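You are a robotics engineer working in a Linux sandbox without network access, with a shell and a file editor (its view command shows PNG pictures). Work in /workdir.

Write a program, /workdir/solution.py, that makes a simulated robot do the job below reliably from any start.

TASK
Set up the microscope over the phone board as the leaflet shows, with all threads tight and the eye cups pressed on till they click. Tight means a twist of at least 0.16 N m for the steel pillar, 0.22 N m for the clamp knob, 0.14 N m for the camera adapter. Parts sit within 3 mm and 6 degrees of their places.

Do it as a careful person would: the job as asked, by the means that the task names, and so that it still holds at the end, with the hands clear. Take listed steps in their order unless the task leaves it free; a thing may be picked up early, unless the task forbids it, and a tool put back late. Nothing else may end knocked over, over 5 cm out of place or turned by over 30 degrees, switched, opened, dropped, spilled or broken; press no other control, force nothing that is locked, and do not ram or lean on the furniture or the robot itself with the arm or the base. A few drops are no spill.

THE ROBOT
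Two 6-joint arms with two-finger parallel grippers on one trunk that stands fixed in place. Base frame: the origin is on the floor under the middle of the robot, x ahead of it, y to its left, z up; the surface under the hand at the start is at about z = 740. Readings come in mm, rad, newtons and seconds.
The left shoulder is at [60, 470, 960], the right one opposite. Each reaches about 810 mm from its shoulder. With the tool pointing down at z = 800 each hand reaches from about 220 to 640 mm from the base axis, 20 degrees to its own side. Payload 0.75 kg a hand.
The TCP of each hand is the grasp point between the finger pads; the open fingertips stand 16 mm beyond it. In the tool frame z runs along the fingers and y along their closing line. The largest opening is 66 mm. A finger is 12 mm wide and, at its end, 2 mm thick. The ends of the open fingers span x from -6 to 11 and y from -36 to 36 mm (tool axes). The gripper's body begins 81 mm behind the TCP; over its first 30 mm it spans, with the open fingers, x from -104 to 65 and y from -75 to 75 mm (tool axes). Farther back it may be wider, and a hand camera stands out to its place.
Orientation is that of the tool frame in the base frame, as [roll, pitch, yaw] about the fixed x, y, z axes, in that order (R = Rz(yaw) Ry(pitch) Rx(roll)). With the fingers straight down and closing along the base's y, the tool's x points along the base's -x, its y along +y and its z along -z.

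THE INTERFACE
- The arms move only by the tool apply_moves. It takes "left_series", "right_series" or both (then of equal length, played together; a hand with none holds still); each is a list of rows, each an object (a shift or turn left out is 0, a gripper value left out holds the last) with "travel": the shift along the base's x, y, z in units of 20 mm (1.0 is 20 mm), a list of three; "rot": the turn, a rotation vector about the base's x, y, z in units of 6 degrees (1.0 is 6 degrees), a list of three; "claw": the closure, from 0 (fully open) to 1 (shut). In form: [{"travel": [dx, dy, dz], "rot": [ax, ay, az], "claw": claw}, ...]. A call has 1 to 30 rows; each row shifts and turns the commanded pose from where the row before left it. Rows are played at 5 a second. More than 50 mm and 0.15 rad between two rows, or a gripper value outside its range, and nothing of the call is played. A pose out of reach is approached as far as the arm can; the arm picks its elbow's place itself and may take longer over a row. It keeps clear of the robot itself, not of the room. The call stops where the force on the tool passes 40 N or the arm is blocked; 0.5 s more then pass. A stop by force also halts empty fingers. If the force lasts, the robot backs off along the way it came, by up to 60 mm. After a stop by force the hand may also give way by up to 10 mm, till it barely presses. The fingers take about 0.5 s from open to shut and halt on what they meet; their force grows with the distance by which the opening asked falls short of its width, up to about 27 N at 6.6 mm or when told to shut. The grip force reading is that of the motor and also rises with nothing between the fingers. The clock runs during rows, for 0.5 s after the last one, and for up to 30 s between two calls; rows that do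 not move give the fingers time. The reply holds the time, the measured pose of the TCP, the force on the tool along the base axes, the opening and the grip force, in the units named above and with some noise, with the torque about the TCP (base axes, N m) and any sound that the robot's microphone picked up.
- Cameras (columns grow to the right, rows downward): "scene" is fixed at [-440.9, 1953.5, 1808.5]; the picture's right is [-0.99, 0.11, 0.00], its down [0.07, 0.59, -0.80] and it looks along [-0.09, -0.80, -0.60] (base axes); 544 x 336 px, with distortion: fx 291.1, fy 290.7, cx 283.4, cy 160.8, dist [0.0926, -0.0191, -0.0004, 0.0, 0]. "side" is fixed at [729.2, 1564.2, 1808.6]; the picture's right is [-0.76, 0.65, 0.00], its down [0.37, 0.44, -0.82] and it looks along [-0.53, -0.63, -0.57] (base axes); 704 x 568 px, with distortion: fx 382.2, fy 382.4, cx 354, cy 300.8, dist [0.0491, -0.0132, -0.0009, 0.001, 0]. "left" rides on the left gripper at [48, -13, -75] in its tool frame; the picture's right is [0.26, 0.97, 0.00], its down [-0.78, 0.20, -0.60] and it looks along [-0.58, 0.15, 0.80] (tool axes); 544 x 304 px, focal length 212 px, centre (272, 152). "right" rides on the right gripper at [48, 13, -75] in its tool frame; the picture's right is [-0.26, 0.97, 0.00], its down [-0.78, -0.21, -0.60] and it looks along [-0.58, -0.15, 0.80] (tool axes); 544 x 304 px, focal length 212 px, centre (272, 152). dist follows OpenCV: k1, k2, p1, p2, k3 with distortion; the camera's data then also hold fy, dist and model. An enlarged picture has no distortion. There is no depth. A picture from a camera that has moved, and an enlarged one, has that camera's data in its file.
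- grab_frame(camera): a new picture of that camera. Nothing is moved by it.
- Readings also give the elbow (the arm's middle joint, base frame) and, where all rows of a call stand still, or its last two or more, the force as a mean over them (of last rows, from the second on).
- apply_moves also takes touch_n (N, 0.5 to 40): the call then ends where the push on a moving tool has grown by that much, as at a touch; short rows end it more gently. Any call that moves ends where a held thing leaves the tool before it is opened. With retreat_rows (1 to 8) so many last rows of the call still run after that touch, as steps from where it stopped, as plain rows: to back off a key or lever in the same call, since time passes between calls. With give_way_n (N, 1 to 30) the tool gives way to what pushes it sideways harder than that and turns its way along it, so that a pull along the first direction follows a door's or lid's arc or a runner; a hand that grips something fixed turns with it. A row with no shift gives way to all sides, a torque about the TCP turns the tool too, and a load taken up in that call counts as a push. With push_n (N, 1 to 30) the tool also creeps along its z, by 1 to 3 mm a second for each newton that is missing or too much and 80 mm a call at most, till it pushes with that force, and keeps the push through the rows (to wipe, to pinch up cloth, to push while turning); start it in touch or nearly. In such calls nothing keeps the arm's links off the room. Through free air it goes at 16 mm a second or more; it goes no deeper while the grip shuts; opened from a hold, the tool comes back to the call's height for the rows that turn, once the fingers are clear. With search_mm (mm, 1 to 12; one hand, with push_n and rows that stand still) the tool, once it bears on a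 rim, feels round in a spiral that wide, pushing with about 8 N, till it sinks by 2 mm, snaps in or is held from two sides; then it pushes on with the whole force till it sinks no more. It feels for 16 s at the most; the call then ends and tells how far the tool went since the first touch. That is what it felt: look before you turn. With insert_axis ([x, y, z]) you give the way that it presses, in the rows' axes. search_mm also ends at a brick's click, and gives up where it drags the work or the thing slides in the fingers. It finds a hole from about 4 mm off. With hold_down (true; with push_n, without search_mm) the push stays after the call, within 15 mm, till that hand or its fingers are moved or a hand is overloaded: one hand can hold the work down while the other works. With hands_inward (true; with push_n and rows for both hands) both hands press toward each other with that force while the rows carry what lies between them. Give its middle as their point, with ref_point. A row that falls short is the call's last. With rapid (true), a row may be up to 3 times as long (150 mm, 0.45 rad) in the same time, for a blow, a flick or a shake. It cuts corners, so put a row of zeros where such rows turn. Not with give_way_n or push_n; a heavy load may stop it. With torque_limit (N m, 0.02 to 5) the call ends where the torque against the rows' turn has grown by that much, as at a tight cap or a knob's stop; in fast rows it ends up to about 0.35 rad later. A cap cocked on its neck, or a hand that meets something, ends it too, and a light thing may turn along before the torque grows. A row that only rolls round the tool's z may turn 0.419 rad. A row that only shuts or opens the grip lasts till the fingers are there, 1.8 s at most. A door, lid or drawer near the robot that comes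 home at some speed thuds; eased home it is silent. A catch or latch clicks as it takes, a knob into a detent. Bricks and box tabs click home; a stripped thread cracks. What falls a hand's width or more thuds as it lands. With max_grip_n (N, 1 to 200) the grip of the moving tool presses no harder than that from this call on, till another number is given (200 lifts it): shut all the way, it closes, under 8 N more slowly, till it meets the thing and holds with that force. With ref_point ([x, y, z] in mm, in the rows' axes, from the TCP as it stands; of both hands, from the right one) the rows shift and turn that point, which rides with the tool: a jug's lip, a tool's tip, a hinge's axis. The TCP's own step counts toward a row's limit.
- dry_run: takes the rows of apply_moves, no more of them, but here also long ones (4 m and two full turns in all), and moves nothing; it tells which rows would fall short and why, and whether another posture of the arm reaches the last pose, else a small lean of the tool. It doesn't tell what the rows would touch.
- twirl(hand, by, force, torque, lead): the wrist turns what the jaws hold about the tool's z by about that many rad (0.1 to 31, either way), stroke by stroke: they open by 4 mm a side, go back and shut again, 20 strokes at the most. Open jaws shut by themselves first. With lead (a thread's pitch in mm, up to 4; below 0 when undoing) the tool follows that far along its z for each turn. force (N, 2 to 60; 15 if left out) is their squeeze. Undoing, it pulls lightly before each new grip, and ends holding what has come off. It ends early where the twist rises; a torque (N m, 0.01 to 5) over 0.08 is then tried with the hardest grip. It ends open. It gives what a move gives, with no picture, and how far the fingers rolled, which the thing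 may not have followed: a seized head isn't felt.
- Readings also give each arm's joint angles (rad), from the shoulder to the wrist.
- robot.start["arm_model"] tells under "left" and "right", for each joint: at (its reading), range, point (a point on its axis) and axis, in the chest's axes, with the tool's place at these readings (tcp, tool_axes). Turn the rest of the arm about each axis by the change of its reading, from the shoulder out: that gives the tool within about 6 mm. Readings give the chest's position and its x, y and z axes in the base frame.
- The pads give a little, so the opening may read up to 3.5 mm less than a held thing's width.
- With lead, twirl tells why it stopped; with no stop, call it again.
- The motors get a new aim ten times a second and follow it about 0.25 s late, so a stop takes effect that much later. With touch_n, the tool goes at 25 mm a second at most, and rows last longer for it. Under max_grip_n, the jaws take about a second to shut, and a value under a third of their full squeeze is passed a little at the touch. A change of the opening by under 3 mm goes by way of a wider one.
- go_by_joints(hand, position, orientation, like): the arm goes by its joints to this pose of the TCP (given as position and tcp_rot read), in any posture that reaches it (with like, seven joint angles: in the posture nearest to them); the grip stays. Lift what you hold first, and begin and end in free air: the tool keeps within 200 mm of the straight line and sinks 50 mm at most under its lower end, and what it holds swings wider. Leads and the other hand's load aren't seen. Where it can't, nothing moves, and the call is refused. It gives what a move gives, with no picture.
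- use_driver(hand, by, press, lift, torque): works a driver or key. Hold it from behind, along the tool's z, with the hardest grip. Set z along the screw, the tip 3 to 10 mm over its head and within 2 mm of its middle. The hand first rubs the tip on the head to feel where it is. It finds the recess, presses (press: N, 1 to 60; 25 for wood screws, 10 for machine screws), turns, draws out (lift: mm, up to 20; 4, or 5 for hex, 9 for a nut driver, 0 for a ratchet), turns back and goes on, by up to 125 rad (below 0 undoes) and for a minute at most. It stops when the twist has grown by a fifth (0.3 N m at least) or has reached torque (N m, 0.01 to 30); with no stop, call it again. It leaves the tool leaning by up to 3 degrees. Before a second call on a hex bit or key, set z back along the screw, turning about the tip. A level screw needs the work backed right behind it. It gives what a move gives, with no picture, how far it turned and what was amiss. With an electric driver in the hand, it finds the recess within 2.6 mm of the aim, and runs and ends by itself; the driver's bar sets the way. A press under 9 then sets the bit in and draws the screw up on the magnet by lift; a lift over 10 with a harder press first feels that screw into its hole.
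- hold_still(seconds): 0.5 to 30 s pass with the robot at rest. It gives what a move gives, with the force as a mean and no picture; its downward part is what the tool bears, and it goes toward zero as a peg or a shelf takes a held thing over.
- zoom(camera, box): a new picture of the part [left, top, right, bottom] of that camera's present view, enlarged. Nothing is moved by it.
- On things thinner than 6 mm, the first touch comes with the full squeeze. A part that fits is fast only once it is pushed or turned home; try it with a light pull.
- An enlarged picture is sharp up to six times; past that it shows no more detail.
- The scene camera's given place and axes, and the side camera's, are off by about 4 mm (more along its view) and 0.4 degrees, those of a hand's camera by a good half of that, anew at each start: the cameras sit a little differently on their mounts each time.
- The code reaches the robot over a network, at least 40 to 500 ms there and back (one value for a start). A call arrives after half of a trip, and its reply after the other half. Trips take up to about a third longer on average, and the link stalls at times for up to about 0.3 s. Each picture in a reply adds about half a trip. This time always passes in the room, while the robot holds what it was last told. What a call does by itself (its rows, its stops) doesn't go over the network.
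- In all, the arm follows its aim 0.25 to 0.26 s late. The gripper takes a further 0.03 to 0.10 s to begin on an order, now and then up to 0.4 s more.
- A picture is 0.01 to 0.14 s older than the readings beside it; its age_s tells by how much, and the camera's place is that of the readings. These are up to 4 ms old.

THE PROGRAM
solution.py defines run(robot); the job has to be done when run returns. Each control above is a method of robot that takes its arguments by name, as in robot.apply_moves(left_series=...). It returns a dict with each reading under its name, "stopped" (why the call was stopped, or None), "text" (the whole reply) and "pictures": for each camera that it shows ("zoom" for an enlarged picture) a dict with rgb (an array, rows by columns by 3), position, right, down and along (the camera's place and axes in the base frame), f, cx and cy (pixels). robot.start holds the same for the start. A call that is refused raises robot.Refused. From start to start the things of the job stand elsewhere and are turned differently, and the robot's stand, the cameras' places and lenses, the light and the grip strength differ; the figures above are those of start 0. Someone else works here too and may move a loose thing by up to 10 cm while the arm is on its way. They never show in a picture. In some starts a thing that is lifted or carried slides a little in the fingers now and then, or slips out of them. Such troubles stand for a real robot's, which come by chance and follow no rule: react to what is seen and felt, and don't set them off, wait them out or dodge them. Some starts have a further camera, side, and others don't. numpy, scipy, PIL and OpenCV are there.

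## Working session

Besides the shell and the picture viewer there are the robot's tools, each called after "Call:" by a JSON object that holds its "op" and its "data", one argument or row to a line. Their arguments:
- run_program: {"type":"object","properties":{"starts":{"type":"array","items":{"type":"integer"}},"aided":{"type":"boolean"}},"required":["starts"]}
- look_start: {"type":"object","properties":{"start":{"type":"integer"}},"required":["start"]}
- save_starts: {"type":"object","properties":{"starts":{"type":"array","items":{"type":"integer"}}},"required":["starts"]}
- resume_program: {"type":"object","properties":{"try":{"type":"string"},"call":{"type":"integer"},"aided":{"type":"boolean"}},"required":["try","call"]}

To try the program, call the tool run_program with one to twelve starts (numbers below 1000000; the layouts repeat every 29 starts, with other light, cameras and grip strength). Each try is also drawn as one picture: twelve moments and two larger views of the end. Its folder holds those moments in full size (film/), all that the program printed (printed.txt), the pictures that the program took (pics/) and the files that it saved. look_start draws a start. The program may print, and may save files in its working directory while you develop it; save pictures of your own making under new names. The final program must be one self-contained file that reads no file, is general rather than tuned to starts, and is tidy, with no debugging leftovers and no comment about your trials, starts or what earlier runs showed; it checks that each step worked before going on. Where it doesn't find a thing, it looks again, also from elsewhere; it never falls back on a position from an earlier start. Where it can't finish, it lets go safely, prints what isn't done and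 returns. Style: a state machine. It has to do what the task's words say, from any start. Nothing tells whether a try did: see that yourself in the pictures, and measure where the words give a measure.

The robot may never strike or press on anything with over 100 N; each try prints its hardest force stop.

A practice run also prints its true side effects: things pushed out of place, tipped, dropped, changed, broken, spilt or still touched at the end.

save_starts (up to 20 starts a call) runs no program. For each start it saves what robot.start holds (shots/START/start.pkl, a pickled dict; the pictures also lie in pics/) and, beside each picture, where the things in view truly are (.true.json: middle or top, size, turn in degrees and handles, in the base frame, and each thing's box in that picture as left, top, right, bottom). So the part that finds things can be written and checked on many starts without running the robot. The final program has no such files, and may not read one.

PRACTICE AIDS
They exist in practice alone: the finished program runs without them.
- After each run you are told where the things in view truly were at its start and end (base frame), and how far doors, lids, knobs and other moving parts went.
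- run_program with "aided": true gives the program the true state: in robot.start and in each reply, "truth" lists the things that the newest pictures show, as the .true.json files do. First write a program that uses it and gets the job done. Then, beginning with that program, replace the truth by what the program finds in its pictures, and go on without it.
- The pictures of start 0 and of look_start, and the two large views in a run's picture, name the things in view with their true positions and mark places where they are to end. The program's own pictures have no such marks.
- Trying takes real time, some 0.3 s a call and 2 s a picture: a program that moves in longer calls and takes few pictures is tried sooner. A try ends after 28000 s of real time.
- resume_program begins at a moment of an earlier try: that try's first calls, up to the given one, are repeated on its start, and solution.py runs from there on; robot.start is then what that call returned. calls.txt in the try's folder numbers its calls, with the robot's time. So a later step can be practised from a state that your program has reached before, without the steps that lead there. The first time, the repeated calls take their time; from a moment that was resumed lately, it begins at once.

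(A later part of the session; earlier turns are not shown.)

```bash
cd /workdir && wc -l src/* tools/*
```

```text
     114 src/10_geometry.py
     251 src/20_shape.py
     154 src/25_parts.py
     379 src/30_vision.py
     250 src/40_arm.py
     120 src/50_scene.py
      82 src/55_calibration.py
     188 src/60_survey.py
     173 src/70_plan.py
     187 src/80_skills.py
     189 src/90_job.py
      18 tools/body_a.py
      60 tools/body_collect.py
      10 tools/body_r.py
      19 tools/body_x1.py
    4178 tools/cal.pkl
      39 tools/calfit.py
      20 tools/calls.py
  137296 tools/close.pkl
      16 tools/data.py
      33 tools/dev.py
       4 tools/ed.py
      25 tools/fake.py
      25 tools/fitbase.py
       9 tools/fm.py
      73 tools/harness.py
      85 tools/kin.py
      30 tools/lib0.py
      50 tools/models.py
      16 tools/mont.py
       7 tools/new.sh
      49 tools/refit.py
       8 tools/res.sh
      35 tools/shapefit.py
      12 tools/stitch.py
      19 tools/sv.py
      25 tools/topview.py
      19 tools/track.py
      17 tools/truth.py
      18 tools/xlib.py
      16 tools/zm.py
  144318 total
```

```bash
cd /workdir && cat src/10_geometry.py src/20_shape.py src/25_parts.py
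```

```text
import functools
import itertools

import cv2
import numpy as np
from scipy.linalg import block_diag
from scipy.spatial import ConvexHull
from scipy.spatial.transform import Rotation

# --------------------------------------------------------------------------
# Poses (4 x 4, mm) and small pose changes (shift, rotation vector)
# --------------------------------------------------------------------------

DEG = np.pi / 180
EYE = np.eye(4)
UP = np.array([0.0, 0.0, 1.0])
TABLE = 740.0


def unit(v):
    v = np.asarray(v, float)
    return v / np.maximum(np.linalg.norm(v, axis=-1, keepdims=True), 1e-12)


def norm(v):
    return float(np.linalg.norm(v))


def wrap(angle):
    return (angle + np.pi) % (2 * np.pi) - np.pi


def rotation(vector):
    return cv2.Rodrigues(np.asarray(vector, float))[0]


def rotvec(R):
    return Rotation.from_matrix(R).as_rotvec()


def pose(R=None, p=(0, 0, 0)):
    T = np.eye(4)
    if R is not None:
        T[:3, :3] = R
    T[:3, 3] = p
    return T


def shift(x, y, z):
    return pose(p=(x, y, z))


def turn_x(a):
    c, s = np.cos(a), np.sin(a)
    return np.array([[1, 0, 0, 0], [0, c, -s, 0], [0, s, c, 0], [0, 0, 0, 1.0]])


def turn_y(a):
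    c, s = np.cos(a), np.sin(a)
    return np.array([[c, 0, s, 0], [0, 1, 0, 0], [-s, 0, c, 0], [0, 0, 0, 1.0]])


def turn_z(a):
    c, s = np.cos(a), np.sin(a)
    return np.array([[c, -s, 0, 0], [s, c, 0, 0], [0, 0, 1, 0], [0, 0, 0, 1.0]])


def inv(T):
    return pose(T[:3, :3].T, -T[:3, :3].T @ T[:3, 3])


def apply(T, points):
    return np.asarray(points, float) @ T[:3, :3].T + T[:3, 3]


def nudge(delta):
    return pose(rotation(delta[3:]), delta[:3])


def nudges(deltas):
    T = np.tile(EYE, (len(deltas), 1, 1))
    T[:, :3, :3], T[:, :3, 3] = Rotation.from_rotvec(deltas[:, 3:]).as_matrix(), deltas[:, :3]
    return T


def offset(A, B):
    """The small change that takes A to B, in A's own axes."""
    D = inv(A) @ B
    return np.r_[D[:3, 3], rotvec(D[:3, :3])]


def adjoint(T):
    """Carries a small change from T's own axes to its parent's."""
    R, (x, y, z) = T[:3, :3], T[:3, 3]
    cross = np.array([[0, -z, y], [z, 0, -x], [-y, x, 0]])
    return np.block([[R, cross @ R], [np.zeros((3, 3)), R]])


def between(A, B, t):
    return pose(rotation(t * rotvec(B[:3, :3] @ A[:3, :3].T)) @ A[:3, :3],
                A[:3, 3] + t * (B[:3, 3] - A[:3, 3]))


def angle_between(a, b):
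    return float(np.arccos(np.clip(unit(a) @ unit(b), -1, 1)))


def heading(T):
    return float(np.arctan2(T[1, 0], T[0, 0]))


def spread(across, along, tilt, spin):
    """Covariance of a pose: mm across and along its z, degrees of tilt and spin."""
    return np.diag(np.array([across, across, along, tilt * DEG, tilt * DEG, spin * DEG]) ** 2)


# --------------------------------------------------------------------------
# Shapes: edges for the camera fits, solids for hiding and collision tests,
# and coloured surface points for telling the parts apart
# --------------------------------------------------------------------------

SHARP, ROUNDED, AXIS, HOLLOW = range(4)
BLACK, WHITE, METAL, RED, YELLOW, CYAN, BLUE, GREEN, GREY = range(9)


class Solid:
    """A convex body given by its planes, or a tube round its frame's z."""

    def __init__(self, frame, planes=None, corners=None, tube=None, skin=0.25):
        self.to_local, self.planes, self.tube, self.skin = inv(frame), planes, tube, skin
        if tube:
            radius, _, low, high = tube
            corners = [(radius, 0, low), (-radius, 0, high)]
        corners = apply(frame, corners)
        self.middle = (corners.min(0) + corners.max(0)) / 2
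        self.size = np.linalg.norm(corners - self.middle, axis=1).max()

    def distance(self, points):
        p = apply(self.to_local, points)
        if self.planes is not None:
            d = p @ self.planes[:, :3].T - self.planes[:, 3]
            if len(self.planes) == 6:
                return np.linalg.norm(np.maximum(d, 0), axis=-1) + np.minimum(d.max(-1), 0)
            return d.max(-1)
        radius, bore, low, high = self.tube
        r = np.hypot(p[..., 0], p[..., 1])
        a = np.maximum(r - radius, bore - r) if bore else r - radius
        b = np.maximum(low - p[..., 2], p[..., 2] - high)
        return np.hypot(np.maximum(a, 0), np.maximum(b, 0)) + np.minimum(np.maximum(a, b), 0)

    def hides(self, eye, points, margin):
        """Which lines of sight pass through this solid grown by the margin."""
        grow = margin - self.skin
        o = apply(self.to_local, eye)
        d = apply(self.to_local, points) - o
        if self.planes is not None:
            planes = self.planes
        else:
            planes = np.array([[0, 0, 1, self.tube[3]], [0, 0, -1, -self.tube[2]]], float)
        rate = d @ planes[:, :3].T
        rate = np.where(np.abs(rate) < 1e-9, 1e-9, rate)
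        t = (planes[:, 3] + grow - planes[:, :3] @ o) / rate
        first = np.maximum(np.where(rate < 0, t, 0).max(1), 0)
        last = np.minimum(np.where(rate > 0, t, 1).min(1), 1 - max(grow, 0) * 2 / np.linalg.norm(d, axis=1))
        if self.tube is None:
            return first < last
        a = np.maximum(d[:, 0] ** 2 + d[:, 1] ** 2, 1e-9)
        mid = -(d[:, :2] @ o[:2]) / a
        miss = o[:2] @ o[:2] - a * mid ** 2
        half = np.sqrt(np.maximum((self.tube[0] + grow) ** 2 - miss, 0) / a)
        first, last = np.maximum(first, mid - half), np.minimum(last, mid + half)
        if not self.tube[1]:
            return first < last
        half = np.sqrt(np.maximum((self.tube[1] - grow) ** 2 - miss, 0) / a)
        return (first < last) & ((first < mid - half) | (last > mid + half))


class Shape:
    def __init__(self, step=1.5):
        self.step, self.solids, self._edges, self._skin = step, [], [], []

    def edge(self, frame, points, tangent, n1, n2, radius, kind, weight):
        points = np.atleast_2d(points)
        if weight:
            ones = np.ones((len(points), 1))
            vectors = [(v * ones) @ frame[:3, :3].T for v in (tangent, n1, n2)]
            self._edges.append(np.hstack([apply(frame, points), *vectors,
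                                          np.reshape(radius, (-1, 1)) * ones, kind * ones, weight * ones]))

    def paint(self, frame, points, normal, colour, area):
        points = np.atleast_2d(points)
        ones = np.ones((len(points), 1))
        self._skin.append(np.hstack([apply(frame, points), (normal * ones) @ frame[:3, :3].T, colour * ones,
                                     area / len(points) * ones]))

    def stations(self, length, step=None, inset=0.0):
        count = max(1, int(round(length / (step or self.step) + 0.237)))
        return (inset + (np.arange(count) + 0.5) / count * (1 - 2 * inset))[:, None]

    def circle(self, radius, step=None):
        count = 4 * max(2, int(round(radius * 1.57 / (step or self.step) + 0.237)))
        a = (np.arange(count) + 0.5) * 2 * np.pi / count
        return np.c_[np.cos(a), np.sin(a), 0 * a]

    def line(self, frame, a, b, n1, n2, radius=0.0, kind=SHARP, weight=1.0):
        a, b = np.asarray(a, float), np.asarray(b, float)
        self.edge(frame, a + (b - a) * self.stations(norm(b - a), inset=0.04), unit(b - a),
                  unit(n1), unit(n2), radius, kind, weight)

    def lathe(self, steps, frame=EYE, bore=0.0, floor=None, weight=1.0, foot=0.4):
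        """A turned body from (radius, low, high, colour, low fillet, high fillet) steps."""
        steps = [tuple(s) + (0.0,) * (6 - len(s)) for s in steps]
        for i, (r, low, high, colour, *fillets) in enumerate(steps):
            below = steps[i - 1][0] if i else 0.0
            above = steps[i + 1][0] if i + 1 < len(steps) else 0.0
            for z, sign, other, f in ((low, -1, below, fillets[0]), (high, 1, above, fillets[1])):
                out = self.circle(r)
                along = np.cross(UP, out)
                if other < r:
                    w = weight * (foot if i == 0 and sign < 0 else 1)
                    self.edge(frame, out * (r - f) + UP * (z - sign * f), along, out, sign * UP, f,
                              ROUNDED if f else SHARP, w)
                    inner = max(other, bore)
                    rings = inner + self.stations(r - inner, 4.0)[:, 0] * (r - inner)
                    for ring in rings:
                        self.paint(frame, self.circle(ring, 4.0) * ring + UP * z, sign * UP, colour,
                                   2 * np.pi * ring * (r - inner) / len(rings))
                elif other == r and sign > 0:
                    self.edge(frame, out * r + UP * z, along, out, out, 0, SHARP, weight)
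                elif other > r and colour != steps[i + sign][3]:
                    self.edge(frame, out * r + UP * z, along, out, -sign * UP, 0, HOLLOW, weight * 0.5)
            if high - low - sum(fillets) > 1.4:
                self.line(frame, UP * (low + fillets[0]), UP * (high - fillets[1]), UP, UP, r, AXIS, weight)
            out, levels = self.circle(r, 4.0), low + self.stations(high - low, 4.0)[:, 0] * (high - low)
            for z in levels:
                band = 2 * np.pi * (high - low) / len(levels)
                self.paint(frame, out * r + UP * z, out, colour, band * r)
                if bore and z > max(steps[-1][2] - 1.5 * bore, -np.inf if floor is None else floor):
                    self.paint(frame, out * bore + UP * z, -out, colour, band * bore)
            skin = 0.25 + 0.3 * max(fillets)
            if bore and floor is not None and low < floor:
                self.solids.append(Solid(frame, tube=(r, 0, low, min(floor, high)), skin=skin))
                low = floor
            if low < high:
                self.solids.append(Solid(frame, tube=(r, bore, low, high), skin=skin))
        if bore:
            out = self.circle(bore)
            along = np.cross(UP, out)
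            self.edge(frame, out * bore + UP * steps[-1][2], along, -out, UP, 0, SHARP, weight)
            if floor is None:
                self.edge(frame, out * bore + UP * steps[0][1], along, -out, -UP, 0, SHARP, weight * foot)
        return self

    def mark(self, frame, radius, z, colour=None, weight=1.0):
        """A round patch of another colour on a flat face."""
        out = self.circle(radius)
        self.edge(frame, out * radius + UP * z, np.cross(UP, out), UP, UP, 0, SHARP, weight)
        if colour is not None:
            for rows in self._skin:
                local = apply(inv(frame), rows[:, :3])
                rows[(np.hypot(local[:, 0], local[:, 1]) < radius) & (abs(local[:, 2] - z) < 0.1), 6] = colour
        return self

    def box(self, low, high, colour, frame=EYE, corner=0.0, fillet=0.0, weight=1.0, foot=0.4, hidden=()):
        """A block whose upright edges are rounded by `corner`, the others by `fillet`."""
        low, high = np.array(low, float), np.array(high, float)
        middle, half = (low + high) / 2, (high - low) / 2
        frame = frame @ pose(p=middle)
        corner = max(corner, fillet)
        kind = ROUNDED if fillet else SHARP
        planes = [np.r_[s * np.eye(3)[k], half[k]] for k in range(3) for s in (1, -1)]
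        for side in range(4):
            T = frame @ turn_z(side * np.pi / 2)
            a, b, c = half[side % 2], half[1 - side % 2], half[2]
            for sign, w in ((1, weight), (-1, weight * foot)):
                z = sign * (c - fillet)
                if side not in hidden:
                    self.line(T, (a - fillet, corner - b, z), (a - fillet, b - corner, z), (1, 0, 0), sign * UP,
                              fillet, kind, w)
                if corner > 2.5:
                    out = self.circle(corner)
                    out = out[:len(out) // 4]
                    self.edge(T, out * (corner - fillet) + (a - corner, b - corner, z), np.cross(UP, out), out,
                              sign * UP, fillet, kind, w)
            if c - fillet > 1.6 and side not in hidden and (side + 1) % 4 not in hidden:
                self.line(T, (a - corner, b - corner, fillet - c), (a - corner, b - corner, c - fillet),
                          (1, 0, 0), (0, 1, 0), corner, ROUNDED if corner else SHARP, weight)
            if corner > 1:
                n = turn_z((side + 0.5) * np.pi / 2)[:3, 0]
                planes.append(np.r_[n, (a + b - 2 * corner) * 0.7071 + corner * 0.93])
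        gap = max(4.0, half.max() / 10)
        for k, sign in itertools.product(range(3), (1, -1)):
            axes = [[sign * half[k]] if j == k else (self.stations(2 * half[j], gap)[:, 0] * 2 - 1) * half[j]
                    for j in range(3)]
            self.paint(frame, list(itertools.product(*axes)), sign * np.eye(3)[k], colour,
                       4 * half.prod() / half[k])
        self.solids.append(Solid(frame, np.array(planes), [-half, half], skin=0.25 + 0.3 * fillet))
        return self

    def hull(self, corners, colour, frame=EYE, fillet=0.0, weight=0.0):
        """The convex body round some corners, grown by `fillet`."""
        corners = np.asarray(corners, float)
        equations = ConvexHull(corners).equations * (1, 1, 1, -1)
        planes = equations[np.sort(np.unique(equations.round(4) + 0.0, axis=0, return_index=True)[1])]
        touching = abs(planes[:, :3] @ corners.T - planes[:, 3:]) < 0.01
        for i, j in itertools.combinations(range(len(corners)), 2):
            faces = planes[touching[:, i] & touching[:, j], :3]
            if weight and len(faces) == 2:
                self.line(frame, corners[i], corners[j], *faces, fillet, ROUNDED if fillet else SHARP, weight)
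        for plane, face in zip(planes, touching):
            middle = corners[face].mean(0)
            points = np.vstack([middle, (2 * corners[face] + middle) / 3, (corners[face] + 2 * middle) / 3])
            area = ConvexHull(np.vstack([corners[face], corners[face] + plane[:3]])).volume
            self.paint(frame, points + fillet * plane[:3], plane[:3], colour, area)
        planes = np.vstack([planes, planes[:1]]) if len(planes) == 6 else planes
        self.solids.append(Solid(frame, planes + (0, 0, 0, fillet), corners, skin=0.25 + 0.5 * fillet))
        self.solids[-1].size += 2 * fillet
        return self

    def done(self):
        self.edges = np.vstack(self._edges) if self._edges else np.zeros((0, 15))
        skin = np.vstack(self._skin)
        lifted = skin[:, :3] + 0.4 * skin[:, 3:6]
        self.skin = skin[self.distance(lifted) > 0]
        areas = np.cumsum(self.skin[:, 7])
        self.patches = self.skin[np.searchsorted(areas, (np.arange(200) + 0.5) / 200 * areas[-1])]
        self.patches[:, 7] = areas[-1] / 200
        self.low, self.high = skin[:, :3].min(0), skin[:, :3].max(0)
        self.middle = (self.low + self.high) / 2
        self.size = np.linalg.norm(skin[:, :3] - self.middle, axis=1).max() + 2
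        return self

    def distance(self, points):
        return np.min([s.distance(points) for s in self.solids], axis=0)

    def hides(self, eye, points, margin=0.0):
        hidden = np.zeros(len(points), bool)
        rays = unit(points - eye)
        for s in self.solids:
            to = s.middle - eye
            near = ~hidden & (to @ to - (rays @ to) ** 2 < (s.size + margin) ** 2)
            if near.any():
                hidden[near] = s.hides(eye, points[near], margin)
        return hidden

    def outline(self, eye):
        """Points, tangents and weights of the edges that face an eye (all in the shape's axes),
        and the way that each leads out of the body's silhouette (zero on inner edges)."""
        axis = self.edges[self.edges[:, 13] == AXIS]
        flipped = axis * np.r_[1, 1, 1, -1, -1, -1, np.ones(9)]
        rows = np.vstack([self.edges, flipped])
        p, t, n1, n2, radius, kind = rows[:, :3], rows[:, 3:6], rows[:, 6:9], rows[:, 9:12], rows[:, 12], rows[:, 13]
        view = p - eye
        flat = view - t * (view * t).sum(1, keepdims=True)
        reach = np.linalg.norm(flat, axis=1)
        side = unit(np.cross(t, flat))
        side *= np.where((kind != AXIS) & ((side * (n1 + n2)).sum(1) < 0), -1, 1)[:, None]
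        sine = np.minimum(radius / np.maximum(reach, 1e-6), 0.99)[:, None]
        points = p + radius[:, None] * (side * np.sqrt(1 - sine ** 2) - unit(flat) * sine)
        view = unit(points - eye)
        f1, f2 = -(view * n1).sum(1), -(view * n2).sum(1)
        rim = (kind == AXIS) | ((f1 * f2 < 0) & (kind != HOLLOW))
        crease = (np.minimum(f1, f2) > 0.06) & ((kind == SHARP) | (kind == HOLLOW))
        keep = (rim | crease) & (reach > 0.25 * np.linalg.norm(p - eye, axis=1))
        return points[keep], t[keep], rows[keep, 14], (side * rim[:, None])[keep], np.flatnonzero(keep)


# --------------------------------------------------------------------------
# The kit. Each part's frame is at the foot of its axis, turned as the
# leaflet shows it built in, with the operator toward -x.
# --------------------------------------------------------------------------

PLATE, STAGE_X, STUD_X, SOCKET_Y = 18.0, -15.0, 75.0, 66.0
RING_X, PORT_X = -90.0, 12.4
TUBES = [shift(-42.6, y, 119.4) @ turn_y(-35 * DEG) for y in (31.2, -31.2)]
LAMP_HEAD = shift(0, 0, 69.3) @ turn_y(125 * DEG)


def add_rims(shape, frame, x, y, width, height, length, colour, weight):
    for side in (frame, frame @ turn_z(np.pi)):
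        shape.box((-x - width, y, 0), (x + width, y + width, height), colour, side, weight=weight, foot=1)
        for edge in (-x - width, x):
            shape.box((edge, y - length, 0), (edge + width, y, height), colour, side, weight=weight, foot=1,
                      hidden=(1,))


def add_socket(shape, frame, outer, inner, height, colour):
    shape.box((-outer, -outer, 0), (outer, outer, height), colour, frame, foot=1)
    shape.solids.pop()
    for side in range(4):
        T = frame @ turn_z(side * np.pi / 2)
        shape.hull(list(itertools.product((inner, outer), (-outer, outer), (0, height))), colour, T)


def base_shape():
    s = Shape(2.0).box((-107.5, -85, 0), (107.5, 85, PLATE), WHITE, corner=14, fillet=2, foot=0.2)
    add_rims(s, shift(STAGE_X, 0, PLATE), 28.7, 44.8, 3.0, 3.0, 22.6, BLACK, 0.6)
    for y in (SOCKET_Y, -SOCKET_Y):
        add_socket(s, shift(STAGE_X, y, PLATE), 9.1, 5.2, 16.0, BLACK)
    return s.lathe([(5, PLATE, PLATE + 11.7, METAL, 0, 1), (3.9, PLATE + 11.7, PLATE + 14.2, METAL)], shift(STUD_X, 0, 0), weight=0.5)


def mat_shape():
    s = Shape().box((-28, -44, 0), (28, 44, 8), CYAN, corner=3.8, fillet=0.6, foot=0.6)
    add_rims(s, shift(0, 0, 8), 13.6, 29.6, 2.0, 1.2, 13, CYAN, 0.15)
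    return s


def board_shape():
    s = Shape(1.2).box((-13, -29, 0), (13, 29, 3.2), GREEN, corner=1.5, foot=0.8)
    s.box((-11, 3.1, 3.2), (11, 25.3, 4.6), METAL, foot=1)
    return s.box((-6, -14, 3.2), (6, -2, 4.2), BLACK, weight=0.6)


def lamp_shape():
    s = Shape(1.0).box((-5, -5, 0), (5, 5, 19.3), METAL, fillet=0.2, foot=1)
    s.lathe([(6.9, 19.3, 67, BLACK)], foot=1).lathe([(10, -8.7, 17.4, BLACK, 4.5, 0.5)], LAMP_HEAD, foot=1)
    return s.mark(LAMP_HEAD, 8.5, 17.4, WHITE)


def arm_shape():
    s = Shape().lathe([(18, 0, 40, WHITE)], bore=10.2).lathe([(33.1, 0, 18, WHITE)], shift(RING_X, 0, 0), bore=25.1)
    s.box((-56, -16, 0), (-13, 16, 38), WHITE, fillet=2, weight=0.6)
    s.box((-64, -12, 0), (-55, 12, 17.9), WHITE, weight=0)
    for side in (1, -1):
        s.lathe([(15, 20, 34.7, BLACK, 1, 1)], shift(-37, 0, 20) @ turn_x(side * np.pi / 2), foot=1)
    return s


def head_shape():
    s = Shape().lathe([(24.8, 0, 44, BLACK, 2, 0), (29, 44, 52, WHITE)])
    s.hull([(x, side * y, z) for side in (1, -1) for x, y, z in (
        (26.5, 24, 55), (26.5, 24, 92.4), (-10, 24, 92.4), (-10, 24, 55), (-19.6, 14, 55), (-19.6, 14, 92.4))],
        WHITE, fillet=3.6, weight=0.3)
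    s.lathe([(12.9, 96, 110, BLACK), (5.1, 110, 118.2, METAL, 0, 1)], shift(PORT_X, 0, 0))
    for tube in TUBES:
        s.lathe([(16, -59.5, -23.8, WHITE, 2, 0), (14.45, -23.8, 0, BLACK)], tube, bore=11.8, floor=-23)
    return s


def holder_shape():
    s = Shape(2.0).box((-20, -50, 0), (20, 50, 4), GREY, fillet=0.5)
    for y in (30, -30):
        add_socket(s, shift(0, y, 4), 9, 5.4, 14, GREY)
    return s


def leaflet_shape():
    return Shape(6.0).box((0, -210, 0), (4, 210, 297), WHITE, turn_y(27.5 * DEG), foot=1)


SHAPES = {name: shape.done() for name, shape in {
    "base": base_shape(),
    "stage mat": mat_shape(),
    "phone board": board_shape(),
    "spot lamp": lamp_shape(),
    "steel pillar": Shape().lathe([(20, 0, 8, METAL), (14, 8, 95.3, METAL), (9.95, 95.3, 158, METAL, 0, 1),
                                   (3.8, 158, 173, METAL, 0, 1)]),
    "red collar": Shape(1.2).lathe([(18, 0, 25, RED)], bore=10.3),
    "focus arm": arm_shape(),
    "brass washer": Shape(1.2).lathe([(16, 0, 5, YELLOW)], bore=4.4),
    "clamp knob": Shape(1.2).lathe([(9.8, 0, 10.2, BLACK), (19.8, 10.2, 22, BLACK, 1.3, 1.3)]),
    "microscope head": head_shape(),
    "camera adapter": Shape(1.2).lathe([(15, 0, 34, METAL)], bore=11.8, floor=14),
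    "blue camera": Shape(1.2).lathe([(11.6, 0, 19, METAL, 2.5), (19, 19, 54, BLUE, 2, 2)]).mark(EYE, 14, 54, BLACK),
    "eyepiece": Shape(1.2).lathe([(11.6, 0, 21.5, METAL, 2.7), (15, 21.5, 35.7, BLACK, 1), (15, 35.7, 37.9, WHITE),
                                  (15, 37.9, 44, BLACK, 0, 0.5), (12.9, 44, 50, BLACK, 0, 1)]).mark(EYE, 9, 50, BLUE),
    "eye cup": Shape(1.2).lathe([(16.55, 0, 9, BLACK), (18, 9, 16, BLACK)], bore=13.25),
    "board rest": Shape(2.0).box((-30, -40, 0), (30, 40, 5.2), WHITE, corner=6, fillet=0.7).box(
        (-7, -20, 5.2), (7, 20, 12), BLACK, weight=0.5),
    "lamp holder": holder_shape(),
    "leaflet": leaflet_shape(),
}.items()}
WEIGHTS = {"steel pillar": 4.0, "focus arm": 2.0, "microscope head": 4.0, "blue camera": 0.8}


# --------------------------------------------------------------------------
# The gripper, in the tool frame
# --------------------------------------------------------------------------

OPEN, TIP = 66.0, 16.0
FINGER_SECTIONS = [(TIP, -1.3, 8.6, 0, 1.3), (-16, -12.3, 14.9, 2.8, 15.9), (-42, -21, 21, 5.1, 24),
                   (-48, -21, 29, 6, 23), (-58, -21, 29.5, 7, 23), (-81, -21, 22, 8, 21)]


def finger_shape(side):
    """The +y or -y finger when shut, from its cross-sections (z, x from, x to, y from, y to).
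    Only the three edges of its end that a camera sees against the table are kept."""
    s = Shape(1.0)
    for sections, weight in ((FINGER_SECTIONS[:2], 1), (FINGER_SECTIONS[1:3], 0), (FINGER_SECTIONS[2:], 0)):
        s.hull([(x, side * y, z) for z, *spans in sections for x in spans[:2] for y in spans[2:]], BLACK, weight=weight)
    edges = s.done().edges
    x, y, z = ((edges[:, 6:9] + edges[:, 9:12]) * (1, side, 1)).T
    s.edges = edges[(edges[:, 2] > -15.5) & (((y < -0.5) & ((z > 0.7) | (x < -0.5))) | ((y > 0.5) & (x > 0.5)))]
    return s


FINGERS = {side: finger_shape(side) for side in (1, -1)}


def finger_bodies(tool, opening):
    return [Body(shape, tool @ shift(0, side * opening / 2, 0), margin=1.0) for side, shape in FINGERS.items()]


def finger_balls():
    """Balls (x, y, z, radius) that fill the +y finger when shut."""
    balls, sections = [], np.array(FINGER_SECTIONS[::-1])
    for z in (14.8, 11.5, 7, 1, -6, -14, -24, -36, -50, -68):
        low, high, inner, outer = (np.interp(z, sections[:, 0], column) for column in sections.T[1:])
        radius = (outer - inner) / 2 + 0.2
        count = max(2, int((high - low) / (2 * radius + 2) + 0.8))
        balls += [(x, inner + radius, z, radius) for x in np.linspace(low + 0.8 * radius, high - 0.8 * radius, count)]
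    return np.array(balls)


FINGER_BALLS = finger_balls()
PALM_BALLS = np.array([(x, y, -96, 21) for x in (-10, 12) for y in np.linspace(-60, 60, 7)]
                      + [(0, 0, -125, 33), (0, 0, -160, 37), (-45, 0, -135, 25), (-80, 0, -122, 33)], float)
FOREARM_BALLS = np.array([(0, 0, z, 45) for z in np.linspace(0, 300, 7)])
```

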